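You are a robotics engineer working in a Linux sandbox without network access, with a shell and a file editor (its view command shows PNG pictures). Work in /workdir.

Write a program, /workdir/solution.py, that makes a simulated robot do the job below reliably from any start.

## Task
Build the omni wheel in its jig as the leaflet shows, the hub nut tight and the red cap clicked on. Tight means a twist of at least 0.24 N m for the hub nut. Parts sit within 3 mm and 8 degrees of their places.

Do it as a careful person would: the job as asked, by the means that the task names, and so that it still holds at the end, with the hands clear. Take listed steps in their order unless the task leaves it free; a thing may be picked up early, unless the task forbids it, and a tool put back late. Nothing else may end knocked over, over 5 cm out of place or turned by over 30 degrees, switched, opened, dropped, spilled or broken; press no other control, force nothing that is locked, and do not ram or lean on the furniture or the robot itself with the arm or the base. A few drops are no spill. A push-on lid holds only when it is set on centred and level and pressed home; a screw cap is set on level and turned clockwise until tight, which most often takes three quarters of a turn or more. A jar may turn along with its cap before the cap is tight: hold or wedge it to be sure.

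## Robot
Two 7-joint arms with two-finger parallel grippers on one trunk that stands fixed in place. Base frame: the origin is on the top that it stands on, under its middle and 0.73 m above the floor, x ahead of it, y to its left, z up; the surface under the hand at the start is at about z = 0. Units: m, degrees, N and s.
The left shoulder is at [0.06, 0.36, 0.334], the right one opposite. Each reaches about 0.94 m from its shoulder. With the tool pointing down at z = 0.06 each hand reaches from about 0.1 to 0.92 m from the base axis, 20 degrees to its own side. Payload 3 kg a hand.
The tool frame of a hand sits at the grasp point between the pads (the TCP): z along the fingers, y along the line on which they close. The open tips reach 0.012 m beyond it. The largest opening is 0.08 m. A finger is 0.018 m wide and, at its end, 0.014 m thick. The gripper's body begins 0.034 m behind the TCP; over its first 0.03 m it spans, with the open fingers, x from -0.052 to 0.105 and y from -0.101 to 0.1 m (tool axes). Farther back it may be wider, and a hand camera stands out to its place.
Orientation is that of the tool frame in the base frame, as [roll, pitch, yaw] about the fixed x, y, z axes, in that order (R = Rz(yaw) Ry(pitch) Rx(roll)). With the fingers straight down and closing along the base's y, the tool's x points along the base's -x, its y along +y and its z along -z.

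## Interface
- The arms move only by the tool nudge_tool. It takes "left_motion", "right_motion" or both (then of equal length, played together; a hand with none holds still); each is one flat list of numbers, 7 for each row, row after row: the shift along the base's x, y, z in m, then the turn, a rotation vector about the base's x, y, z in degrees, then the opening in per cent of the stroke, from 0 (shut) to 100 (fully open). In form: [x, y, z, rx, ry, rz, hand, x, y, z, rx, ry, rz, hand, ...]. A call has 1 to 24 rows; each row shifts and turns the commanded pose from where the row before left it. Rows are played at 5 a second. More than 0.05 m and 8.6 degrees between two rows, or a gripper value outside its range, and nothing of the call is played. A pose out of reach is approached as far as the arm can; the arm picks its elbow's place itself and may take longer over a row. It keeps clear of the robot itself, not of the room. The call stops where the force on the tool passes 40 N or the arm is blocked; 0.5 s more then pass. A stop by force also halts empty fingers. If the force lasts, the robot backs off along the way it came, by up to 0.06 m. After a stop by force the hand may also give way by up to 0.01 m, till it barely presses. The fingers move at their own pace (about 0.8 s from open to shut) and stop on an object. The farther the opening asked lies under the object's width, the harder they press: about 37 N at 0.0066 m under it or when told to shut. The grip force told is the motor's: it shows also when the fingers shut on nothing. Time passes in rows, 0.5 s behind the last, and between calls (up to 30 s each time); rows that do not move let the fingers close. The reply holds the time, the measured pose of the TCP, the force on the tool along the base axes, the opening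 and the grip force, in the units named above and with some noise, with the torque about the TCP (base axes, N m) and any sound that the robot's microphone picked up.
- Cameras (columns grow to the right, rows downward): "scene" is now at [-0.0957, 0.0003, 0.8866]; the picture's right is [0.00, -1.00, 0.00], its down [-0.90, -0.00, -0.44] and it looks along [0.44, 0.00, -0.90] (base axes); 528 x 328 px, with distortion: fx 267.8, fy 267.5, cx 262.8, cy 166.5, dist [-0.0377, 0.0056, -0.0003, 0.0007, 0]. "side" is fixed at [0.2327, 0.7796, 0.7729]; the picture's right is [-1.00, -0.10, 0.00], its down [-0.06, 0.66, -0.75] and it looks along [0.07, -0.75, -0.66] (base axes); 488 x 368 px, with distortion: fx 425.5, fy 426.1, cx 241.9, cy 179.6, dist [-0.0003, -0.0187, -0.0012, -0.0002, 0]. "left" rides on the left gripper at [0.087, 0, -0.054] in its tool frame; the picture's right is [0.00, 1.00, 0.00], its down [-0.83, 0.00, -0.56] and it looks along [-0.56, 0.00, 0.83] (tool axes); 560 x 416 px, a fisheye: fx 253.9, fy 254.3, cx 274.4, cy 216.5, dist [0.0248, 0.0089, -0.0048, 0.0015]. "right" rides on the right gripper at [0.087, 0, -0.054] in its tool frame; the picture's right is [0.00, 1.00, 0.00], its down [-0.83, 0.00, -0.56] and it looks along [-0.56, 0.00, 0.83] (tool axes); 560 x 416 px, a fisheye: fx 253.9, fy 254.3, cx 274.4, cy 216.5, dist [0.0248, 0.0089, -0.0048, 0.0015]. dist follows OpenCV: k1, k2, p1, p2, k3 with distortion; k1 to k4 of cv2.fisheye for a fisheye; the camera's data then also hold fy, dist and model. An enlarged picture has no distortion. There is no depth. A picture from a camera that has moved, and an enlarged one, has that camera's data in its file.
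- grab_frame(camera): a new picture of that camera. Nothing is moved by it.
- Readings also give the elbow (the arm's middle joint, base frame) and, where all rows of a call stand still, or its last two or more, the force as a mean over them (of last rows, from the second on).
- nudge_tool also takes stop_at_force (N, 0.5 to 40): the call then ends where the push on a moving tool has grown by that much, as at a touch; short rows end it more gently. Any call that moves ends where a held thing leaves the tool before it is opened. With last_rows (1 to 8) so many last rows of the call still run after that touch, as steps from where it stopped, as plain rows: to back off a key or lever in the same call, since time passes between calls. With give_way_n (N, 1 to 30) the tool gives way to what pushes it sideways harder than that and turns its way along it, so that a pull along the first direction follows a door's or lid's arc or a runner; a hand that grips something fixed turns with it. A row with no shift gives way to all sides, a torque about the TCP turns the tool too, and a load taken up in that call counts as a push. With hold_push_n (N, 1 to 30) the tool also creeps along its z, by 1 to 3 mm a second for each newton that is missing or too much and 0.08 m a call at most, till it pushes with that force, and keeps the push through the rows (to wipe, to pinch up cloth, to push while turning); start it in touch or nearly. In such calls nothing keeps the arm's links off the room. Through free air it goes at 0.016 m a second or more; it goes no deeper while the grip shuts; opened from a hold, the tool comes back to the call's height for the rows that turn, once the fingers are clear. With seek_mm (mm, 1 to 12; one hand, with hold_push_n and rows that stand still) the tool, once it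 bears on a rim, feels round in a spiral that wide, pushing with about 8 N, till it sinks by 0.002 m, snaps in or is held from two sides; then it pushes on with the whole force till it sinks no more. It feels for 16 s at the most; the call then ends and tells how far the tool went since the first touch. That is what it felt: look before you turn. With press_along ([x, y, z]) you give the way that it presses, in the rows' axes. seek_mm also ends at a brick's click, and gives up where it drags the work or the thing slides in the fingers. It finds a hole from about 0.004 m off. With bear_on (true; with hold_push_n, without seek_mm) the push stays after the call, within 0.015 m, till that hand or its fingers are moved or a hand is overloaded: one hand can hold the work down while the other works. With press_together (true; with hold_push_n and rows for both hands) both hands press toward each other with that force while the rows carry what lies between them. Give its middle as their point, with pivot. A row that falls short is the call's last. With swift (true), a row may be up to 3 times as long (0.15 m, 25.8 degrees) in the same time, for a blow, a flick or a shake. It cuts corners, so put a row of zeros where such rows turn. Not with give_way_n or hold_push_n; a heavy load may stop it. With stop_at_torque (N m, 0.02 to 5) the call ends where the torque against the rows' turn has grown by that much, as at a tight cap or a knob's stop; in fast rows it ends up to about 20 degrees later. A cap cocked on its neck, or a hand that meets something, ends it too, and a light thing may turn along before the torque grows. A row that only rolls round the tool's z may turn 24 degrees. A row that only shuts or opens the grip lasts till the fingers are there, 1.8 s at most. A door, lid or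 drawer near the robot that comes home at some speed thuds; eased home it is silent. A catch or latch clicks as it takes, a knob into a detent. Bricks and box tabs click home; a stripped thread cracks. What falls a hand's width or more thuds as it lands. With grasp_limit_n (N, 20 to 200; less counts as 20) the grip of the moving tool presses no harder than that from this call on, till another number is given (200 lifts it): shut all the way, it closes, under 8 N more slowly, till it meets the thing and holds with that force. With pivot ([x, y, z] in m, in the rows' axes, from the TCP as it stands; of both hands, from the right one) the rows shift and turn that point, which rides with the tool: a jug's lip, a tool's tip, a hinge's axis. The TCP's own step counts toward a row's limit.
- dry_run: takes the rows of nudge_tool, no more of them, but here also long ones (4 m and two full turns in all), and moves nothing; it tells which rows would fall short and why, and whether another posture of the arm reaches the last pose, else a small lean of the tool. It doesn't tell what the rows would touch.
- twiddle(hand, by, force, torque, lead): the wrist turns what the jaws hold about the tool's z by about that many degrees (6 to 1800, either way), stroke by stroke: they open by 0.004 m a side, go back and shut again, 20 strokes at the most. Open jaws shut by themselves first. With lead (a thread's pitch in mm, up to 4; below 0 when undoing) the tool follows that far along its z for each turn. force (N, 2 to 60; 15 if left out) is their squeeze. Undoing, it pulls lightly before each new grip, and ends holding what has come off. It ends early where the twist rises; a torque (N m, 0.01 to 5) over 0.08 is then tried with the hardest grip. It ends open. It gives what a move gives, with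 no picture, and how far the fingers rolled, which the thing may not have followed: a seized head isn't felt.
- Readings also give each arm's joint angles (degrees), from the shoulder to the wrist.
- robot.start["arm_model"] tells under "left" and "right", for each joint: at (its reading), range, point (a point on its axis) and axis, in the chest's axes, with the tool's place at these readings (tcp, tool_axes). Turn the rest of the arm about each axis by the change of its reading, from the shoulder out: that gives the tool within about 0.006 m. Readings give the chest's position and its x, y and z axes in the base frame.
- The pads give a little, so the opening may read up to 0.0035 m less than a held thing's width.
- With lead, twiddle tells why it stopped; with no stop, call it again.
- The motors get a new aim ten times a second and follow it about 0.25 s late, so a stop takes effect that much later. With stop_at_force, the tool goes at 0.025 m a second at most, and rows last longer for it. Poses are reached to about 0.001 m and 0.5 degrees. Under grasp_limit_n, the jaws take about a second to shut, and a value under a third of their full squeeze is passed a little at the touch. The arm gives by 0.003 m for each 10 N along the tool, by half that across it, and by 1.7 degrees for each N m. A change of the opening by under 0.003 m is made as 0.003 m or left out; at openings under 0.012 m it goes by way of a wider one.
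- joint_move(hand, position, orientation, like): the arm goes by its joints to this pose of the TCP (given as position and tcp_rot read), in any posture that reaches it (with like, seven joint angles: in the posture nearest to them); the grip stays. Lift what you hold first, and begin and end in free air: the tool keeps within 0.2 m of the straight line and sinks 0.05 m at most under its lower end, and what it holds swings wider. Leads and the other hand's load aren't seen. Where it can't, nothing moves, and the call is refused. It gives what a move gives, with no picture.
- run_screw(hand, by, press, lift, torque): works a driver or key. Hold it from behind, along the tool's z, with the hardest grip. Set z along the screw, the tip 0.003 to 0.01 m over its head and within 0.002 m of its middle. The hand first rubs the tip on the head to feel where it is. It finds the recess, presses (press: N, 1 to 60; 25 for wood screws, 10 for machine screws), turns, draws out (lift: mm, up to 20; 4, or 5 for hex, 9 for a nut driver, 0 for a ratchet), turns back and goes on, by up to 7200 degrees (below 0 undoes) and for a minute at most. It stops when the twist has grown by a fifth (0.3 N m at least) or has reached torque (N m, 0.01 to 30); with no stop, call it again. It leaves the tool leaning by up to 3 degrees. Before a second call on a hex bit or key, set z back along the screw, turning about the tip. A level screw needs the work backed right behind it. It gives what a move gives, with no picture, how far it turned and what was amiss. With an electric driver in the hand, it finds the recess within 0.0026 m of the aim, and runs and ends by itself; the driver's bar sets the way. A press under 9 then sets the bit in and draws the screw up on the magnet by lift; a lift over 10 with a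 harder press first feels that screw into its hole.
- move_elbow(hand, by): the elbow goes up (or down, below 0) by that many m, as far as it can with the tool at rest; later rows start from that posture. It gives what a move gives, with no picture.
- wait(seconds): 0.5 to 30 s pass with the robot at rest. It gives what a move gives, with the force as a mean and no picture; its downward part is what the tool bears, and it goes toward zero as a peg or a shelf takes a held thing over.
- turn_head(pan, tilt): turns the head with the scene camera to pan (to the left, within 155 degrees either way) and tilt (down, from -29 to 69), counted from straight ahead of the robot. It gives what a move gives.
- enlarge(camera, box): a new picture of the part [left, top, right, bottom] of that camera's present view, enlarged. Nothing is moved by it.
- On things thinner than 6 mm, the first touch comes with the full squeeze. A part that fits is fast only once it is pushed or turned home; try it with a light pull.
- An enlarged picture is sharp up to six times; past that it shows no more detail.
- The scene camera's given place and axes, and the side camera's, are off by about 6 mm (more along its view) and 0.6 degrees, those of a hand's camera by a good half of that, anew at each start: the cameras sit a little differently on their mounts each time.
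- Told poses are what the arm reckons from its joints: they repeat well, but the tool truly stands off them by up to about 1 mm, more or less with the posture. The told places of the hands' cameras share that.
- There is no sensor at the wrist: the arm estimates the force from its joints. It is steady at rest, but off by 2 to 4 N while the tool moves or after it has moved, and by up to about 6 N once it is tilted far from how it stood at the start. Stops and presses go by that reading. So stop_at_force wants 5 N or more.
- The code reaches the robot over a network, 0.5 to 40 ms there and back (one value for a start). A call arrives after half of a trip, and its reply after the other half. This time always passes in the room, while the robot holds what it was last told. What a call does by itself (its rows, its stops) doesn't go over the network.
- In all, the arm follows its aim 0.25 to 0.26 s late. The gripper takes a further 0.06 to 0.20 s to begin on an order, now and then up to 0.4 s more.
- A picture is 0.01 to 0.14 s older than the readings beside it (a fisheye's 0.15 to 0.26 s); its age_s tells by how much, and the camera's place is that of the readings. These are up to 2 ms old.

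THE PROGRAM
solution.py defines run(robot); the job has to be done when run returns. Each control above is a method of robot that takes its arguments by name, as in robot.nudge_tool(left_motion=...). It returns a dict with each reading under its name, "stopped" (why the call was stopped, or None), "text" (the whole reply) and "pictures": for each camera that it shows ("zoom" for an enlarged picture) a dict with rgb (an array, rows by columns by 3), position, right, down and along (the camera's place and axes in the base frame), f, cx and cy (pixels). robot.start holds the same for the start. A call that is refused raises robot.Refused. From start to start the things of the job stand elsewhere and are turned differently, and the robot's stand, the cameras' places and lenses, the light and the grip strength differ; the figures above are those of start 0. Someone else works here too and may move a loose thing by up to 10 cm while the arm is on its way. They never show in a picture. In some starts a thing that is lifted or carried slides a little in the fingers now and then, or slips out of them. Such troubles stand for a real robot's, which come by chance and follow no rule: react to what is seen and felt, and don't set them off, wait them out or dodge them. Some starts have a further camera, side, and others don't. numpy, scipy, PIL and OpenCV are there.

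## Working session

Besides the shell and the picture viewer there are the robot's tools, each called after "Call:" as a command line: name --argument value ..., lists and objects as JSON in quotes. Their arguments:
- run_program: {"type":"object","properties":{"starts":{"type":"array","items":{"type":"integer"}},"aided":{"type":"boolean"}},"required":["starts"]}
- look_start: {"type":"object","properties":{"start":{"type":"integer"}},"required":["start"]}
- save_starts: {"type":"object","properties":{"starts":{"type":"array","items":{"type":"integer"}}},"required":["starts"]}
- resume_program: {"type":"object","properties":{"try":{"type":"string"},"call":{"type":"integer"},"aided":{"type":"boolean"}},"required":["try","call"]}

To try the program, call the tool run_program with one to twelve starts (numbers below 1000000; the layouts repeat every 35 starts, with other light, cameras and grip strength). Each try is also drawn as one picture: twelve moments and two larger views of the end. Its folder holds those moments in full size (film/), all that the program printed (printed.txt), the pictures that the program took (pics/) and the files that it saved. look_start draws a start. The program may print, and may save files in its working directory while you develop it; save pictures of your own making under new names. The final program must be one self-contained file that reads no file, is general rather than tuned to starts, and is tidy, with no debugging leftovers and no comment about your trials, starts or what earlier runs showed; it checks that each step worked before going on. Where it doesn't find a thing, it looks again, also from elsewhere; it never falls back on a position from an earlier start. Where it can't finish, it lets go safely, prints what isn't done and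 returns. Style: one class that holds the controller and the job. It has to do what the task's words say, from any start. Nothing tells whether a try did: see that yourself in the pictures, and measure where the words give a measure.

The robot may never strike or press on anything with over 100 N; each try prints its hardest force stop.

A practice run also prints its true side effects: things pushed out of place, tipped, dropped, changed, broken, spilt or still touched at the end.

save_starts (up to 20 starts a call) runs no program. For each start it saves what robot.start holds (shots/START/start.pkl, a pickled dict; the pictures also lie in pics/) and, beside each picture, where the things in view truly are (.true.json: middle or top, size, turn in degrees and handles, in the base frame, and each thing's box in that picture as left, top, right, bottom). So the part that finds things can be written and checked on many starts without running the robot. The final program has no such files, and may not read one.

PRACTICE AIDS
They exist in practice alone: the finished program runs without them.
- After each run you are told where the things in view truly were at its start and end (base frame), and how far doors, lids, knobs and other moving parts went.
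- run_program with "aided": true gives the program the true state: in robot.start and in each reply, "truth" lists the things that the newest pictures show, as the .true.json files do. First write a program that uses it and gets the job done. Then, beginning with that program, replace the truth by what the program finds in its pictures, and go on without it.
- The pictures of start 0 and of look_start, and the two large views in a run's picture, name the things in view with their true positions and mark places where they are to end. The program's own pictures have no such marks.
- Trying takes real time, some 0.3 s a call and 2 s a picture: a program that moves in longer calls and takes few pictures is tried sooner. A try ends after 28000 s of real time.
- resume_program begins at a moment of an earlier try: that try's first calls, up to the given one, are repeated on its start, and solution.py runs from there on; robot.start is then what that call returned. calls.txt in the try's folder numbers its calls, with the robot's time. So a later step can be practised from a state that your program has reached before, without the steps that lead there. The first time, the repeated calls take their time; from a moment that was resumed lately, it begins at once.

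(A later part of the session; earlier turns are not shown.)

View /workdir/runs/042_start321/film.png

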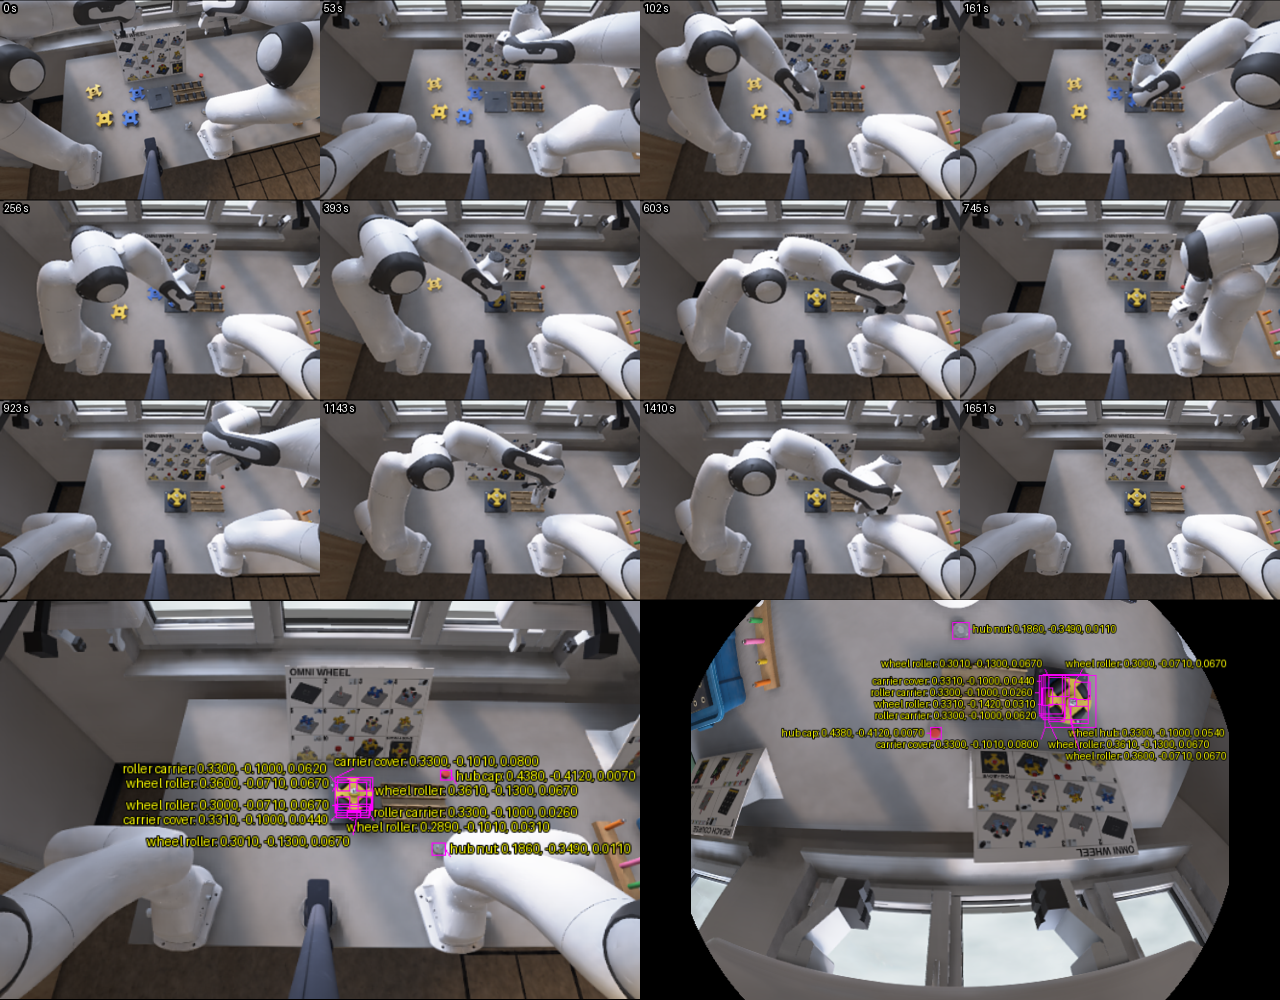

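```bash
cd /workdir && ls && wc -l src/*.py && for r in runs/019_start6 runs/024_start111 runs/030_start146 runs/032_start181 runs/033_start216 runs/036_start251; do echo == $r; grep -A8 'STEP nut' $r/log.txt | cut -c1-220; done
```

```text
build.py
dev
old
pics
runs
shots
solution.py
src
start0
tmp
    98 src/a_geom.py
   209 src/b_shapes.py
   273 src/c_vision.py
   124 src/d_arm.py
   139 src/e_parts.py
  1011 src/f_job.py
  1854 total
== runs/019_start6
 511.9 STEP nut
 511.9 pick nut right (187.6 -349.6 28.2 | 180.0 -56.0 -179.3) [2.6 4.5 0 166.3 1.7 65.3 0.3] 9.36
 526.4    see nut (186.9 -348.8 -0.1 | 0.0 0.0 0.7) off [-0.7 0.9 -0.1 0 0 0] score 0.90 cover 1.00
 531.2    see nut (187.0 -348.8 -0.3 | 0.0 0.0 0.7) off [0.1 0.1 -0.2 0 0 -0] score 0.85 cover 0.97
 532.2    gap 14.70 25.00
 534.6 set down nut (180.0 -160.0 0.0 | 0.0 0.0 0.0) [60.2 12.5 15.2 152.8 -28.1 70.8 -5] 1.03
 534.6      via right (211.7 -277.2 160.0 | 179.5 -56.0 -126.5)
 543.8      stopped: stopped in row 9 (right hand): touch
 546.2 pick nut left (180.1 -159.7 14.0 | 180.0 0.0 89.8) [77 23.8 -0 130.2 0 26 -13.2] 1.21
== runs/024_start111
 531.5 STEP nut
 531.5 pick nut right (185.7 -348.6 28.2 | 180.0 -56.0 179.7) [2.3 4.3 0 166.6 2.4 65.1 0.5] 9.56
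 547.3    see nut (186.7 -349.2 0.3 | -0.0 0.0 -0.3) off [1 -0.7 0.3 -0 0 0] score 0.88 cover 1.00
 552.2    see nut (186.7 -349.3 0.6 | -0.0 0.0 -0.3) off [-0 -0 0.3 -0 0 -0] score 0.81 cover 0.99
 553.5    gap 14.50 35.60
 556.7 set down nut (160.0 -160.0 0.0 | 0.0 0.0 0.0) [73.9 13 -0 151.2 -14 71.3 -4.6] 0.75
 564.2    see nut (160.4 -159.1 60.8 | -0.1 0.8 90.1) off [0.7 0.2 0.9 0 0.9 -0] score 0.74 cover 0.64
 569.5      stopped: stopped in row 12 (right hand): touch
 571.9 pick nut left (160.0 -160.0 14.0 | 180.0 0.0 105.1) [79.1 23.3 -0 131 0 25.6 4.2] 1.22
== runs/030_start146
== runs/032_start181
 532.6 STEP nut
 532.6 pick nut right (184.1 -347.1 28.2 | -180.0 -56.0 179.9) [2.7 4.1 0 166.8 2.6 65 0.5] 9.92
 547.0    see nut (185.9 -349.8 0.1 | -0.0 -0.0 -0.1) off [1.8 -2.7 0.1 -0 -0 -0] score 0.80 cover 1.00
 551.1      stopped: stopped in row 4 (right hand): touch
 552.3 pick nut right (185.9 -349.8 28.2 | -180.0 -56.0 -165.1) [10 4.2 -0 166.7 -4.5 65.1 -0.8] 9.88
 563.4    see nut (186.0 -349.6 0.1 | -0.0 -0.0 -0.1) off [0.1 0.2 0.1 -0 -0 -0] score 0.84 cover 1.00
 567.5      stopped: stopped in row 4 (right hand): touch
 568.8 pick nut left (186.0 -349.6 28.3 | -180.0 -56.0 179.8) [55 69.5 23.8 55.6 28.7 82.5 58] 10.77
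 585.4    see nut (184.8 -349.3 0.6 | -0.0 -0.0 -0.1) off [-1.2 0.3 0.5 -0 0 -0] score 0.80 cover 1.00
== runs/033_start216
== runs/036_start251
 531.9 STEP nut
 531.9 pick nut right (184.2 -347.9 28.2 | -180.0 -56.0 -180.0) [2.7 4.2 0 166.8 2.4 65 0.5] 9.83
 548.6    see nut (186.6 -349.7 0.2 | -0.0 0.0 0.0) off [2.4 -1.9 0.2 -0 0 0] score 0.86 cover 1.00
 552.8      stopped: stopped in row 3 (right hand): touch
 554.0 pick nut right (186.6 -349.7 28.3 | -180.0 -56.0 -165.0) [10.1 4.3 -0 166.6 -4.6 65.1 -0.9] 9.58
 567.7    see nut (186.6 -349.7 0.3 | -0.0 -0.0 0.0) off [0.1 0.1 0.1 -0 -0 0] score 0.86 cover 1.00
 571.9      stopped: stopped in row 4 (right hand): touch
 573.1 pick nut right (186.6 -349.7 28.5 | -180.0 -56.0 165.0) [-5.6 3.9 0.1 167.1 8.6 64.9 1.6] 9.90
 587.3    see nut (186.3 -349.8 0.4 | -0.0 -0.0 0.0) off [-0.4 -0.1 0.1 -0 -0 -0] score 0.86 cover 1.00grep: runs/033_start216/log.txt: No such file or directory
```

```bash
cd /workdir && cat src/e_parts.py
```

```text
# ------------------------------------------------------------------ the parts and how to hold them

HANDS = ("left", "right")
STROKE = 80 * MM
HOVER = 60 * MM
RACK_SHIFT = 40 * MM
TABLE_LOW, TABLE_HIGH = np.array([-0.06, -0.62]), np.array([0.85, 0.7])
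TABLE_GRID = list(itertools.product((0.2, 0.45, 0.7), (0, -0.25, 0.25, -0.5, 0.5)))
LEANS = (0, -20, 20, 32, 45, 56, 64)
TIGHT, TIGHT_ENOUGH = 0.45, 0.33  # N m: the twist to give the nut, and the least to make do with
NO_BELIEF = 0.3
ROLLERS = [f"roller {k + 1}" for k in range(8)]
SLOTS = [pose(x * MM, y * MM, 19.8 * MM) for y in (-38, 38) for x in (-78, -26, 26, 78)]


def make_grip(tips, width, opening, turn=0, lean=0, out=0):
    """A way to hold a part, with the fingertips at a height on it: the tool's pose in the
    part's frame, and the fingers' gap on the part and round it."""
    height = tips + 12 * np.cos(lean * DEG) + 9 * abs(np.sin(lean * DEG))
    return Record(pose=pose(yaw=turn) @ pose(out * MM, 0, height * MM) @ DOWN @ pose(pitch=lean),
                  width=width * MM, opening=opening * MM, cost=abs(lean) / 20)


def make_thing(name, shape, colour=None, least=0.55, **more):
    """Something on the table. Belief is the score of the sighting that its pose comes from; under
    least it is only a guess. Misses are places where it was looked for in vain. Rests are the
    ways in which it may lie, the proper one first."""
    return Record(name=name, shape=shape, colour=colour, least=least, belief=NO_BELIEF, misses=[], pose=None,
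                  slot=None, rests=[pose()], fixed=False, astray=False, **more)


def make_part(name, shape, colour, grips, movers, tops, hover, entry,
              let_go=0.0, slack=1.5, leeway=2.4, least=0.58, righters=()):
    """A part of the wheel. The grips are those to fit it with; the movers only fetch it from a tight
    corner, and each righter turns it from one of its rests to the one before; the tops are points to
    press it down by. Over its seat it is checked at the height hover, may first touch at entry, and is
    freed at let_go or at most the slack over that; once in, it may seem off by the leeway. Moves
    counts how often it was laid elsewhere."""
    return make_thing(name, shape, colour, least, grips=grips, movers=[*movers, *righters], righters=righters,
                      tops=np.array(tops) * MM, hover=hover * MM, entry=entry * MM, let_go=let_go * MM,
                      slack=slack * MM, leeway=spread(leeway, leeway, leeway, 5, 5, 5), moves=0)


def make_plate(colour, kind, height):
    """A carrier or a cover whose seat is at this height on the hub. The palm has to stay over the stud."""
    thick, tips, width, opening, least = (10.5, 11.5, 32, 52, 0.72) if kind == "cover" else (15.5, 3, 58, 74, 0.66)
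    return make_part(f"{colour} {kind}", plate_shape(45 * (colour == "yellow"), kind == "cover"), colour,
                     [make_grip(tips, width, opening)],
                     [make_grip(2, 41, 60, turn=45, lean=lean, out=48.8) for lean in LEANS],
                     list(itertools.product((-32, 32), (-32, 32), [thick])),
                     hover=137 - height, entry=80 - height, let_go=max(0.0, 49.5 - tips - height), least=least)


def add_tipped_rests(part, angles, width, length):
    """Adds the rests of a round part that has tipped over by these angles, and movers to fetch it from them."""
    for angle in angles:
        turned = pose(pitch=angle)
        rest = pose(-carry(turned, part.shape.middle)[0], 0, -carry(turned, part.shape.points)[:, 2].min()) @ turned
        part.rests.append(rest)
        for turn, lean in itertools.product(range(0, 360, {90: 90, 180: 360}.get(angle, 45)), LEANS[:-2]):
            across = length if angle == 90 and turn % 180 else width
            grip = make_grip(3, across, across + 18, turn, lean)
            grip.pose, grip.cost = inverse(rest) @ grip.pose, grip.cost + angle / 20
            part.movers.append(grip)


def make_things():
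    """All the things by name, in the order in which they are best told apart."""
    things = [make_thing("leaflet", leaflet_shape(), least=0.45), make_thing("jig", jig_shape()),
              make_thing("rack", rack_shape(), movers=[make_grip(8, 36, 48, out=x) for x in (-52, 0, 52)]),
              make_plate("blue", "cover", 25.5), make_plate("yellow", "cover", 61.5),
              make_plate("blue", "carrier", 10), make_plate("yellow", "carrier", 46),
              make_part("cap", cap_shape(), "red", [make_grip(3, 26, 46)],
                        [make_grip(2, 26, 44, lean=lean) for lean in LEANS[:-2]], [(0, 0, 14)], hover=40, entry=8,
                        righters=[make_grip(8.5, 26, 44, lean=60, out=5), make_grip(3, 26, 44, lean=150, out=9)]),
              make_part("hub", hub_shape(), "metal", [make_grip(54, 16, 44, lean=lean) for lean in (0, -20, 20, 35)],
                        [make_grip(50, 16, 40, lean=-35)]
                        + [make_grip(35, 16, 40, lean=lean, out=4 * np.sign(lean)) for lean in (-130, -98, 98, 125)],
                        [(0, 0, 92.4)], hover=35, entry=8, slack=4.0, leeway=4.0,
                        righters=[make_grip(46, 16, 40, lean=75, out=5)]),
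              make_part("nut", nut_shape(), "metal", [make_grip(2, 35, 56)],
                        [make_grip(2, 35, 52, lean=lean) for lean in LEANS[:-1]]
                        + [make_grip(15, 16, 44, lean=64, out=5)], [(0, 0, 21)], hover=50, entry=10,
                        righters=[make_grip(8.5, 35, 52, lean=60, out=5), make_grip(2, 35, 52, lean=120),
                                  make_grip(16, 35, 52, lean=180)])]
    for name, slot in zip(ROLLERS, SLOTS):
        things.append(make_part(name, roller_shape(), "black",
                                [make_grip(3.5, 38.6, 48, lean=lean) for lean in LEANS],
                                [make_grip(-6, 24, 36, turn=90, lean=lean) for lean in LEANS],
                                [(0, 0, 12)], hover=80, entry=12, slack=3.0))
        things[-1].slot, things[-1].rests = slot, [pose(z=12 * MM)]
    things = {thing.name: thing for thing in things}
    things["hub"].rests.append(pose(x=-0.04, z=19.2 * MM, pitch=98.1))
    add_tipped_rests(things["cap"], (90, 180), 26, 14)
    add_tipped_rests(things["nut"], (90, 143, 180), 35, 21)
    return things


def make_steps():
    """The leaflet's steps in order: the parts that may serve, the thing that takes them, and their seat on it."""
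    steps = [("hub", ["hub"], "jig", pose(z=8 * MM))]
    for colour, turn, height in (("blue", 0, 10), ("yellow", 45, 46)):
        carrier, cover = colour + " carrier", colour + " cover"
        steps.append((carrier, [carrier], "hub", pose(z=height * MM, yaw=turn)))
        steps += [(f"roller {k + 1} of the {carrier}", ROLLERS, carrier, pose(yaw=90 * k) @ pose(42 * MM, 0, 12.5 * MM))
                  for k in range(4)]
        steps.append((cover, [cover], carrier, pose(z=15.5 * MM)))
    steps += [("nut", ["nut"], "hub", pose(z=82 * MM)), ("cap", ["cap"], "nut", pose(z=13 * MM))]
    return [Record(title=title, parts=parts, base=base, seat=seat) for title, parts, base, seat in steps]


def likenesses(shape, place):
    """The poses in which a shape fills the same room; of a round one on its side, those with a level y."""
    if not (shape.period or is_level(place)):
        return [place @ pose(yaw=np.degrees(np.arctan2(place[2, 1], place[2, 0])) + yaw) for yaw in (0, 180)]
    return [place @ pose(yaw=yaw) for yaw in range(0, 360, shape.period or 15)]


def nearest_likeness(shape, place, other):
    if not shape.period:
        return place @ pose(yaw=yaw_of(inverse(place) @ other))
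    return min(likenesses(shape, place), key=lambda T: np.linalg.norm(twist_between(T, other)[3:]))


def room_at(points, things):
    """How far points are from the nearest of some things."""
    return np.min([thing.shape.distance(carry(inverse(thing.pose), points)) for thing in things], 0)


def cheapest(ways):
    return min(filter(None, ways), key=lambda way: way.cost, default=None)


def least_cost(ways):
    return cheapest(ways).cost if any(ways) else 30


def is_within(A, B, limits):
    return (np.abs(twist_between(A, B)) <= limits).all()
```

```bash
cd /workdir && sed -n 1,520p src/f_job.py
```

```text
# ------------------------------------------------------------------ the job

class WheelBuilder:
    """Finds the parts and puts them together in the jig, each with the hand that reaches it best.
    A setback raises RuntimeError and is tried anew; TimeoutError tells that all tries are used up."""

    def __init__(self, robot):
        self.robot, self.state, self.settled = robot, robot.start, True
        self.random = np.random.default_rng(0)
        self.things, self.to_do = make_things(), make_steps()
        self.scene_error = pose()
        self.barred, self.table, self.rack_may_move = [], None, True
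        self.clicks, self.twist, self.leaflet_berth = 0, 0.0, 15 * MM
        self.arms = {}
        import os, json; self.drops = json.load(open("/workdir/tmp/drop.json")) if os.path.exists("/workdir/tmp/drop.json") else {}  #DBG
        if robot.start["time"] > 0: return  #DBG
        for hand in HANDS:
            lens = robot.start["pictures"][hand]
            self.arms[hand] = Record(lens=lens, mount=inverse(self.tool(hand)) @ told_camera(lens), twist=np.zeros(6),
                                     aim=self.tool(hand), opening=STROKE, load=None, trail=[])

    def log(self, *words):  #DBG
        def show(w):  #DBG
            if isinstance(w, np.ndarray) and w.shape == (4, 4):  #DBG
                import warnings; warnings.simplefilter("ignore")  #DBG
                e = Rotation.from_matrix(w[:3, :3]).as_euler("xyz", degrees=True)  #DBG
                return "(%.1f %.1f %.1f | %.1f %.1f %.1f)" % (*(w[:3, 3] / MM), *e)  #DBG
            if isinstance(w, np.ndarray):  #DBG
                return "[" + " ".join(("%.1f" % x).replace(".0", "") for x in w.ravel()) + "]"  #DBG
            return "%.2f" % w if isinstance(w, (float, np.floating)) else str(w)  #DBG
        with open("log.txt", "a") as f:  #DBG
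            print("%6.1f" % self.state["time"], *map(show, words), file=f)  #DBG

    def dump(self, k):  #DBG
        import pickle  #DBG
        self.act("wait", seconds=0.5); import resource; self.log("dump", k, "rss", resource.getrusage(0).ru_maxrss >> 10)  #DBG
        pickle.dump(dict(k=k, arms=self.arms, scene_error=self.scene_error, ground=self.table, twist=self.twist, things={t.name: (t.pose, t.slot, t.fixed) for t in self.things.values()}), open("state_%.1f.pkl" % self.state["time"], "wb"))  #DBG

    def resume(self):  #DBG
        import pickle, glob  #DBG
        if self.arms: return 0  #DBG
        d = pickle.load(open(sorted(glob.glob("/workdir/runs/*/state_%.1f.pkl" % self.state["time"]))[-1], "rb"))  #DBG
        self.arms, self.scene_error, self.table = d["arms"], d["scene_error"], d["ground"]  #DBG
        for n, (p, s, f) in d["things"].items(): t = self.things[n]; t.pose, t.slot, t.fixed, t.belief = p, s if s is None else min(SLOTS, key=lambda x: apart(x, s)), f, 1  #DBG
        self.twist = d.get("twist", 0)  #DBG
        for hand in HANDS: self.arms[hand].aim = self.tool(hand); self.arms[hand].trail = getattr(self.arms[hand], "trail", [])  #DBG
        for n in self.drops.get("astray", []): self.things[n].astray = True  #DBG
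        return d["k"] or 1e-9 and -1  #DBG

    def sketch(self, picture, shape, place, others, name):  #DBG
        self.count = getattr(self, "count", 0) + 1  #DBG
        im = np.clip(picture.lens["rgb"][:, :, ::-1] * (120 / max(np.median(picture.lens["rgb"]), 60)), 0, 255).astype(np.uint8).copy()  #DBG
        for p in edges_in(picture, shape, place, others)[0][::2]:  #DBG
            cv2.circle(im, tuple(np.rint(p * 8).astype(int).tolist()), 8, (0, 255, 0), -1, cv2.LINE_AA, 3)  #DBG
        cv2.imwrite("v%03d_%d_%s.jpg" % (self.count, self.state["time"], name.replace(" ", "_")), im)  #DBG

    # -------------------------------------------------------------- readings and moves

    def tool(self, hand):
        axes = Rotation.from_euler("xyz", self.state[hand + "_tcp_rot"], degrees=True)
        return frame(self.state[hand + "_position"], axes.as_matrix())

    def joints(self, hand):
        return np.array(self.state[hand + "_joint angles"])

    def gap(self, hand):
        return self.state[hand + "_finger_gap"]

    def act(self, control, **arguments):
        """Calls one of the robot's controls; tells whether it ran to its end."""
        self.state, self.settled = getattr(self.robot, control)(**arguments), False
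        self.clicks += any(sound in str(self.state.get("heard")) for sound in ("snap", "click"))
        if self.state["stopped"]:  #DBG
            self.log("     stopped:", *[self.tool(h) for h in HANDS if "left the tool" in self.state["stopped"] and self.arms[h].load], str(self.state["stopped"]).replace("the force on the tool changed by as much as was asked; the commanded pose now lies on the row's line, as far along as the tool got", "touch")[:200])  #DBG
        for text in self.state["text"].split("\n"):  #DBG
            if "sound" in text or "heard" in text:  #DBG
                self.log("     SOUND", text, self.state.get("heard"))  #DBG
        return not self.state["stopped"]

    def settle(self):
        if not self.settled:
            self.act("wait", seconds=0.5)
            self.settled = True

    def rows_to(self, hand, goal, pitch):
        arm = self.arms[hand]
        shift = goal[:3, 3] - arm.aim[:3, 3]
        turn = Rotation.from_matrix(goal[:3, :3] @ arm.aim[:3, :3].T).as_rotvec(degrees=True)
        count = int(max(np.linalg.norm(shift) / pitch, np.linalg.norm(turn) / 6)) + 1
        return np.tile(np.r_[shift / count, turn / count, 100 * arm.opening / STROKE], (count, 1))

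    def can_glide(self, hand, goal):
        text = self.robot.dry_run(**{hand + "_motion": self.rows_to(hand, goal, 0.02).ravel().tolist()})["text"]
        if "every row is in reach" not in text:  #DBG
            self.log("     dry run:", text[:300])  #DBG
        return "every row is in reach" in text

    def glide(self, hand, goal, pitch=0.02, **options):
        """Moves the tool along a straight line; tells whether it got to the end."""
        arm, rows = self.arms[hand], self.rows_to(hand, goal, pitch)
        done = all(self.act("nudge_tool", **{hand + "_motion": rows[k:k + 24].ravel().tolist()}, **options)
                   for k in range(0, len(rows), 24))
        here, way = self.tool(hand), unit(goal[:3, 3] - arm.aim[:3, 3])
        give = 0.4 * abs(self.state[hand + "_force"][2]) * done
        arm.aim = goal if done else frame(goal[:3, 3] + way * (way @ (here[:3, 3] - goal[:3, 3])), goal[:3, :3])
        if not is_within(arm.aim, here, spread(3, 3, 4 + give, 3, 3, 3)):
            self.log("     off aim", arm.aim, here, self.state["text"][-200:])  #DBG
            arm.aim, done = here, False
        return done

    def rise(self, hand, height, pitch=0.02):
        return self.glide(hand, raised(self.arms[hand].aim, height), pitch)

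    def roll(self, hand, angle):
        """Turns the tool about its z till the arm's last joint stands at about this angle."""
        turn = (angle - self.joints(hand)[6]) * MIRROR[hand][1]
        for _ in range(3):
            self.glide(hand, self.arms[hand].aim @ pose(yaw=turn / 3))

    def set_fingers(self, hand, opening):
        self.arms[hand].opening = opening
        self.glide(hand, self.arms[hand].aim)

    def swing(self, hand, joints):
        """Moves the joints straight to a posture, in pieces; tells whether they got there."""
        start = self.joints(hand)
        count = int(np.abs((joints - start) / [40, 30, 40, 30, 50, 50, 90]).max()) + 1
        for posture in np.linspace(start, joints, count + 1)[1:]:
            tool = forward(hand, posture)[0]
            try:
                done = self.act("joint_move", hand=hand, position=tool[:3, 3].tolist(), like=posture.tolist(),
                                orientation=Rotation.from_matrix(tool[:3, :3]).as_euler("xyz", degrees=True).tolist())
            except self.robot.Refused:
                import sys; self.log("     refused", hand, start, posture, sys.exc_info()[1])  #DBG
                return False
            self.arms[hand].aim = tool if done else self.tool(hand)
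            if not done:
                self.check_load(hand)
                return False
        self.arms[hand].trail.append(start)
        if np.abs(self.joints(hand) - joints).max() > 10:  #DBG
            self.log("     other posture", hand, joints, self.joints(hand))  #DBG
        return True

    def follow_route(self, hand, joints):
        """Takes an arm to a posture by a clear way; tells whether it got there. Right beside the robot's
        own body, where the joints cannot be swung, and after a bump, the hand goes straight up or down."""
        height, goal = self.clear_above(hand, self.joints(hand))[0], forward(hand, joints)[0]
        if height:
            self.rise(hand, height)
        height, joints = self.clear_above(hand, joints)
        for attempt in range(9):
            route = self.route(hand, joints, min(attempt, 4))
            if len(route) and all(self.swing(hand, posture) for posture in route):
                return not height or self.can_glide(hand, goal) and self.glide(hand, goal, stop_at_force=12)
            if "passed its limit" in str(self.state["stopped"]):
                self.glide(hand, raised(self.arms[hand].aim, HOVER), stop_at_force=12)
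                if attempt:
                    break
        self.log("     NO WAY", hand, self.joints(hand), joints)  #DBG
        return False

    def park(self, hands=HANDS):
        for hand in hands:
            if np.abs(self.joints(hand) - PARKED).max() > 8 and not self.follow_route(hand, PARKED):
                raise RuntimeError(f"the {hand} arm cannot get out of the way")

    def travel(self, way):
        """Takes a hand to the start of a way, with the other one parked; tells whether it got there."""
        self.park([hand for hand in HANDS if hand != way.hand])
        arrived = self.follow_route(way.hand, way.joints)
        if not arrived:
            self.barred.append((way.hand, way.tool))
        return arrived

    # -------------------------------------------------------------- keeping clear

    def known(self):
        return [thing for thing in self.things.values() if thing.pose is not None]

    def clearance(self, hand, joints, gap, near=None):
        """For each posture, the room that the arm has from the robot and from all else. When it is
        at work near some things, the fingers and their load may touch these and the table."""
        tool, centres = forward(hand, joints)
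        load, tips = self.arms[hand].load, finger_balls(gap)
        if load is not None:
            tips = np.vstack([tips, np.insert(carry(load.pose, load.part.shape.points[::9]), 3, 0, axis=1)])
        balls = np.vstack([hand_balls(), tips])
        points = balls[:, :3] @ np.swapaxes(tool[:, :3, :3], 1, 2) + tool[:, None, :3, 3]
        own = [between_balls(points, balls[:, 3], centres[:, UPPER], RADII[UPPER]),
               (from_trunk(points) - balls[:, 3]).min(1), (from_trunk(centres[:, FAR]) - RADII[FAR]).min(1)]
        points, radii = np.concatenate([centres[:, OUTER], points], 1), np.r_[RADII[OUTER], balls[:, 3]]
        other = HANDS[hand == "left"]
        other_tool, other_centres = forward(other, self.joints(other) if near is None else PARKED)
        own.append(between_balls(points, radii, np.vstack([other_centres, carry(other_tool, [[0, 0, -0.06]])]),
                                 np.r_[RADII, 0.11]) - 0.02)

        def least(distances, may_touch):
            return (distances - radii)[:, :-len(tips) if may_touch else None].min(1)

        room = [least(points[..., 2] - 0.02, False) if near is None else least(points[..., 2], True)]
        for thing in self.known():
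            local = carry(inverse(thing.pose), points)
            if thing.name == "leaflet":
                berth = thing.shape.distance(local) - self.leaflet_berth
                room.append(least(np.minimum(berth, 0.26 - local[..., 1]), near))
            if (np.linalg.norm(local - thing.shape.middle, axis=-1) - radii).min() < thing.shape.radius + 0.03:
                room.append(least(thing.shape.distance(local), thing.name in (near or ())))
        return np.stack([np.min(own, 0), np.min(room, 0)], 1)

    def clear_above(self, hand, joints):
        """How far a hand has to rise from a posture to be well clear of the robot, and its posture there."""
        heights = np.arange(5) * 0.03
        choice = np.array([posture_above(hand, joints, height) for height in heights])
        best = (np.minimum(self.clearance(hand, choice, self.gap(hand))[:, 0], 14 * MM) - heights / 30).argmax()
        return heights[best], choice[best]

    def route(self, hand, end, detour):
        """The shortest clear way to a posture by way of others, among them those that the arm came by.
        A detour shuns the plainest ways."""
        start, gap = self.joints(hand), self.gap(hand)
        nodes = [start, end, PARKED] + self.arms[hand].trail[-4:] * bool(detour)
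        for posture in (start, end, (start + end) / 2):
            for level in (0.11, 0.16, 0.22, 0.3, 0.4):
                higher = posture_above(hand, posture, level - forward(hand, posture)[0][2, 3])
                if higher is not posture:
                    nodes.append(posture := higher)
        count = 25 * (1 + detour)
        mixes = self.random.dirichlet([0.7] * 3, count) @ nodes[:3] + self.random.normal(0, 15, (count, 7))
        mixes = np.clip(mixes, LOWEST + 5, HIGHEST - 5)
        x, y, z = forward(hand, mixes)[0][:, :3, 3].T
        nodes = np.vstack([nodes, mixes[(x < 0.68) & ((np.abs(y) < 0.5) | (z > 0.35))]])
        clear = self.clearance(hand, nodes, gap)
        usable = (clear > (-4 * MM, 15 * MM)).all(1) | (np.arange(len(nodes)) < 3)
        nodes, clear = nodes[usable], clear[usable]
        lengths = np.linalg.norm((nodes[:, None] - nodes) * [1, 1, 1, 1, 0.6, 0.6, 0.3], axis=2) + 10
        lengths *= self.random.uniform(1, 1 + detour, lengths.shape)
        lengths[0, 1] *= not detour
        checked = set()
        while True:
            before, path = dijkstra(lengths, indices=0, return_predecessors=True)[1], [1]
            while path[0] > 0:
                path.insert(0, before[path[0]])
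            if path[0] < 0:
                return []
            legs = [leg for leg in zip(path, path[1:]) if leg not in checked]
            if not legs:
                if len(path) > 2:  #DBG
                    self.log("     via", hand, *[forward(hand, nodes[k])[0] for k in path[1:-1]])  #DBG
                return nodes[path[1:]]
            a, b = legs[0]
            checked.add((a, b))
            along = np.linspace(nodes[a], nodes[b], int(lengths[a, b] / 2) + 2)
            need = np.minimum((5 * MM, 25 * MM), np.minimum(clear[a], clear[b]) - 2 * MM)
            if (self.clearance(hand, along, gap) < need).any():
                lengths[a, b] = lengths[b, a] = 0

    def reach(self, hand, tool, lift=0.0, gap=STROKE, near=()):
< truncated lines 259-276 >
... best = np.unravel_index(cost.argmin(), cost.shape)
        return Record(hand=hand, tool=tool, joints=high[best[1]], cost=cost[best]) if cost[best] < 15 else None

    def best_way(self, hand, part, place, grip, lift, near):
        """The best way for a hand to a grip on a part that is at a place, or None."""
        return cheapest([self.reach(hand, likeness @ grip.pose, lift, grip.opening, near)
                         for likeness in likenesses(part.shape, place)])

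    def way_to_seat(self, hand, part, grip, step):
        seat = raised(self.things[step.base].pose @ step.seat, part.let_go)
        near = [thing.name for thing in self.known() if thing.fixed]
        return self.best_way(hand, part, seat, grip, part.hover - part.let_go, near)

    def touching(self, part, place):
        """The names of a part and of the things that it touches at a place."""
        return [part.name] + [thing.name for thing in self.known() if thing.name != "leaflet" and
                              thing.shape.distance(carry(inverse(thing.pose) @ place, part.shape.points)).min() < MM]

    def way_to_part(self, hand, part, grip):
        way = self.best_way(hand, part, part.pose, grip, HOVER, self.touching(part, part.pose))
        if way:
            way.part, way.grip = part, grip
            way.cost += grip.cost
        return way

    # -------------------------------------------------------------- looking

    def view(self, hand):
        arm = self.arms[hand]
        return make_view(arm.lens, twisted(self.tool(hand) @ arm.mount, arm.twist))

    def enlarge(self, camera, box):
        self.settle()
        data = self.robot.enlarge(camera=camera, box=box.tolist())["pictures"]["zoom"]
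        if camera == "scene":
            return make_picture(data, self.scene_error @ told_camera(data))
        picture = make_picture(data, twisted(told_camera(data), self.arms[camera].twist))
        picture.tool = told_camera(data) @ inverse(self.arms[camera].mount)
        return picture

    def blockers(self, hand, name):
        """What may stand between a hand's camera and a thing."""
        tool, load = self.tool(hand), self.arms[hand].load
        others = [(thing.shape, thing.pose) for thing in self.known()
                  if thing.name != name and apart(thing.pose, tool) < 0.13]
        if load is not None and load.part.name != name:
            others.append((load.part.shape, tool @ load.pose))
        return others + [(fingers_shape(self.gap(hand)), tool)]

    def measure(self, hand, thing, prior, span, sigma):
        """Fits a thing in a close-up of the place where it should be."""
        shape, telling = self.shape_of(thing), np.r_[np.ones(4), thing.name not in ROLLERS, thing.shape.period > 0]
        box = box_round(self.view(hand), carry(prior, shape.points), 4 * MM + span[:3].max())
        if box is None:
            raise RuntimeError(f"the {hand} camera does not face the {thing.name}")
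        picture = self.enlarge(hand, box)
        others = self.blockers(hand, thing.name)
        seen = max((fit(picture, shape, prior, share * span * telling, sigma * telling, others)
                    for share in (0, 0.3, 1)), key=lambda seen: seen.score)
        seen.picture = picture
        self.log("   see", thing.name, seen.pose, "off", twist_between(prior, seen.pose) / spread(*[1] * 6), "score", seen.score, "cover", seen.cover)  #DBG
        self.sketch(picture, shape, seen.pose, self.blockers(hand, thing.name), thing.name)  #DBG
        import pickle; pickle.dump(dict(name=thing.name, hand=hand, lens=picture.lens, camera=picture.camera, tool=picture.tool, prior=prior, span=span, sigma=sigma, pose=seen.pose, score=seen.score, gap=self.gap(hand), time=self.state["time"], poses={t.name: t.pose for t in self.known()}, slots=[t.name for t in self.things.values() if t.slot is not None], load=self.arms[hand].load and (self.arms[hand].load.part.name, self.arms[hand].load.pose)), open("m%03d.pkl" % self.count, "wb"))  #DBG
        return seen

    def shape_of(self, thing):
        """What is to be seen of a thing: the rack comes with its rollers."""
        if thing.name != "rack":
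            return thing.shape
        rollers = [(part.shape, part.slot) for part in self.things.values() if part.slot is not None]
        return joined([(thing.shape, pose())] + rollers, thing.shape.period)

    def put(self, thing, place):
        """Notes where a thing is; the rollers in the rack go with it."""
        thing.pose = place if thing.pose is None else nearest_likeness(thing.shape, place, thing.pose)
        for part in self.things.values():
            if thing.name == "rack" and part.slot is not None:
                part.pose = thing.pose @ part.slot

    def plan_view(self, camera, view, low, high, tiles, pitch):
        """A plan of the table between two corners, from enlarged tiles of a camera's view."""
        x, y = np.meshgrid(*np.linspace(low, high, 25).T)
        box = box_round(view, np.stack([x.ravel(), y.ravel(), 0 * x.ravel()], 1), 0.01)
        plan = make_plan([self.enlarge(camera, tile) for tile in tiles_of(box, tiles)],
                         low - 0.05, high + (0.25, 0.1), pitch)
        for hand in HANDS:
            column = np.array([(0, -0.36, 0.03), (0.06, -0.36, 0.03), (0.06, -0.36, 0.12), (0.06, -0.36, 0.22)])
            for centre in np.vstack([column * MIRROR[hand], forward(hand, self.joints(hand))[1]]):
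                rule_out(plan, centre + 0.06 * np.vstack([np.eye(3), -np.eye(3)]))
        rule_out(plan, np.array(list(itertools.product((-0.1, 0.06), (-0.03, 0.03), (0, 0.12)))))
        rule_out(plan, arc(65, 0)[:, :3] * MM)
        return plan

    def is_in_bounds(self, point):
        """Whether a point is off the robot's feet and not far from where the job's things were laid out."""
        return from_trunk(point) > 0 and cv2.pointPolygonTest(self.table, point[:2], True) > -0.12

    def identify(self, plan, wanted, low, high):
        """Looks for things in a plan view, one after the other; tells which of them remain in doubt."""
        for thing in self.known():
            if thing.name not in wanted and thing.belief > thing.least:
                rule_out(plan, carry(thing.pose, thing.shape.points))
        for thing in (self.things[name] for name in wanted):
            shape, hits = self.shape_of(thing), []
            for rest in thing.rests[:None if thing.astray or thing.misses else 1]:
                if thing.astray or all(seen.score < thing.least for seen in hits):
                    hits += [seen for seen in hunt(plan, shape, rest, low, high, 6)
                             if (not thing.colour or has_colour(plan, shape, seen.pose, thing.colour))
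                             and sum(apart(seen.pose, miss) < 0.02 for miss in thing.misses) < 2
                             and (rest is thing.rests[0] or self.is_in_bounds(carry(seen.pose, shape.middle)))]
            self.log("      hits", thing.name, *["%.2f(%.0f %.0f %.0f up%.1f)" % (s.score, *(s.pose[:2, 3] / MM), yaw_of(s.pose), s.pose[2, 2]) for s in sorted(hits, key=lambda s: -s.score)[:3]])  #DBG
            best = max(hits, key=lambda seen: seen.score, default=None)
            if best and best.score > min(thing.least, thing.belief):
                self.put(thing, best.pose)
                thing.belief = best.score
                if best.score > thing.least:
                    rule_out(plan, carry(thing.pose, shape.points))
        cv2.imwrite("plan_%d.jpg" % self.state["time"], np.clip(plan.lens["rgb"][:, :, ::-1] * (0.8 + 0.5 * plan.open[..., None]), 0, 255).astype(np.uint8))  #DBG
        return [name for name in wanted if self.things[name].belief <= self.things[name].least]

    def survey(self, wanted):
        """Looks over the whole table with the head's camera; tells what remains in doubt."""
        self.park()
        self.act("turn_head", pan=0, tilt=64)
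        self.settle()
        data = self.robot.grab_frame(camera="scene")["pictures"]["scene"]
        view = make_view(data, self.scene_error @ told_camera(data))
        plan = self.plan_view("scene", view, TABLE_LOW, TABLE_HIGH, 3, 1.25 * MM)
        return self.identify(plan, wanted, TABLE_LOW, TABLE_HIGH)

    def look_round(self, wanted):
        """Looks with the hands' cameras where the arms' columns hide the table from the head."""
        for hand in HANDS:
            y = -0.52 * MIRROR[hand][1]
            way = wanted and self.reach(hand, pose(0.36, y, 0.32, 180) @ DOWN)
            if way and self.travel(way):
                low, high = np.array([-0.08, y - 0.2]), np.array([0.5, y + 0.2])
                wanted = self.identify(self.plan_view(hand, self.view(hand), low, high, 2, MM), wanted, low, high)
        return wanted

    def look_near(self, thing, points):
        """Looks down round points of the table with a hand's camera till a thing is seen; tells whether it is."""
        for point in map(np.array, points):
            cameras = [pose(*point, 0.3, yaw) @ DOWN @ pose(pitch=20) for yaw in range(0, 360, 45)]
            way = cheapest([self.reach(hand, camera @ pose(*-self.arms[hand].mount[:3, 3]))
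                            for hand in HANDS for camera in cameras])
            if way and self.travel(way):
                plan = self.plan_view(way.hand, self.view(way.hand), point - 0.16, point + 0.16, 2, MM)
                if not self.identify(plan, [thing.name], point - 0.15, point + 0.15):
                    return True
        return False

    def search_again(self, thing):
        """Looks for a thing that is not where it was: near by if it fell, then for all the loose
        things anew, and at last all over the table from close up."""
        thing.belief, thing.pose = NO_BELIEF, None
        last_place = [miss[:2, 3] for miss in thing.misses[:1]]
        if thing.astray and self.look_near(thing, last_place):
            return
        wanted = [other.name for other in self.things.values() if not other.fixed and other.slot is None]
        wanted.sort(key=lambda name: name != thing.name or len(thing.misses) < 3)
        if thing.name in self.survey(wanted) and self.look_round([thing.name]):
            self.look_near(thing, last_place + TABLE_GRID * (len(thing.misses) < 6))
        if thing.pose is None:
            raise RuntimeError(f"the {thing.name} is nowhere to be seen")

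    def calibrate(self, hand):
        """Finds how a hand's camera sits on its mount by looking at the jig from all sides;
        returns the jig's pose."""
        arm, jig = self.arms[hand], self.things["jig"]
        away = unit((jig.pose[:3, 3] - SHOULDER * MIRROR[hand])[:2])
        for shift in (0, 0.04, 0.08):
            over = pose(*(jig.pose[:2, 3] + shift * away), 0.14, yaw_of(jig.pose))
            ways = [self.reach(hand, over @ pose(yaw=yaw) @ DOWN) for yaw in range(0, 360, 45)]
            ways = sorted((way for way in ways if way and way.cost < 6), key=lambda way: way.joints[6])
            if len(ways) >= 4:
                break
        sightings, guess = [], jig.pose
        for k in sorted({round(share * (len(ways) - 1)) for share in np.linspace(0, 1, 4) if ways}):
            if not self.travel(ways[k]):
                continue
            doubt = 14 if sightings else 28
            seen = self.measure(hand, jig, guess, spread(doubt, doubt, 18, 0, 0, 3), spread(20, 20, 12, 0.6, 0.6, 3))
            if seen.score > 0.4:
                sightings.append((seen.picture.camera, inverse(seen.picture.camera) @ seen.pose, seen.information))
                guess = pose(*seen.pose[:2, 3], 0, yaw_of(seen.pose))
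        if len(sightings) < 2:
            raise RuntimeError("the jig was not seen from near by")
        arm.twist, place, agreeing = solve_mount(sightings, guess)
        if agreeing < 2:
            raise RuntimeError(f"the {hand} camera's views of the jig do not agree")
        self.log("calibrated", hand, arm.twist / spread(*[1] * 6), place)  #DBG
        return place

    def take_stock(self):
        """Finds all the things, and sets the head's camera right by what the hands see of the jig."""
        self.survey([name for name in self.things if name not in ROLLERS])
        for thing in (self.things["leaflet"], self.things["jig"]):
            if thing.belief <= thing.least:
                self.search_again(thing)
            thing.fixed = True
        for hand in HANDS:
            correction = self.calibrate(hand) @ inverse(self.things["jig"].pose)
            self.scene_error = correction @ self.scene_error
            for thing in self.known():
                thing.pose = correction @ thing.pose
        self.look_round([thing.name for thing in self.things.values()
                         if thing.belief <= thing.least and thing.slot is None and not thing.fixed])
        points = np.vstack([carry(thing.pose, thing.shape.points) for thing in self.known()]
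                           + [(0.06, -0.45, 0), (0.06, 0.45, 0)])
        self.table = cv2.convexHull(points[points[:, 2] < 0.03, :2].astype(np.float32))

    # -------------------------------------------------------------- picking

    def ways_for(self, step, parts):
        """The ways to parts for a step: with grips that lead on to the seat, or else with movers."""
        ways = []
        for hand, grip in itertools.product(HANDS, parts[0].grips):
            onward = self.way_to_seat(hand, parts[0], grip, step)
            for way in filter(None, [self.way_to_part(hand, part, grip) for part in parts if onward]):
                way.cost, way.is_final = way.cost + onward.cost, True
                ways.append(way)
        if least_cost(ways) > 7:
            for hand, part, grip in itertools.product(HANDS, parts, parts[0].movers):
                if way := self.way_to_part(hand, part, grip):
                    way.cost, way.is_final = way.cost + 5 + 2 * part.moves, False
                    ways.append(way)
        return ways

    def choose(self, step):
        """The best way to a part for this step, or None if a guess at its place has to be dropped."""
        parts = [self.things[name] for name in step.parts if not self.things[name].fixed]
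        parts = [part for part in parts if part.astray] or parts
        for part in parts:
            if part.pose is None:
                self.search_again(part if part.slot is None else self.things["rack"])
        ways = self.ways_for(step, parts)
        if least_cost(ways) > 7.5 and self.rack_may_move and all(part.slot is not None for part in parts):
            self.shift_rack(step, parts)
            ways = self.ways_for(step, parts)
        for way in sorted(ways, key=lambda way: way.cost):
            if way.is_final or self.way_to_free_place(way.hand, way.part, way.grip):
                return way
        if parts[0].slot is not None or parts[0].belief > parts[0].least + 0.12 * parts[0].astray:
            raise RuntimeError(f"no hand reaches the {parts[0].name}")
```

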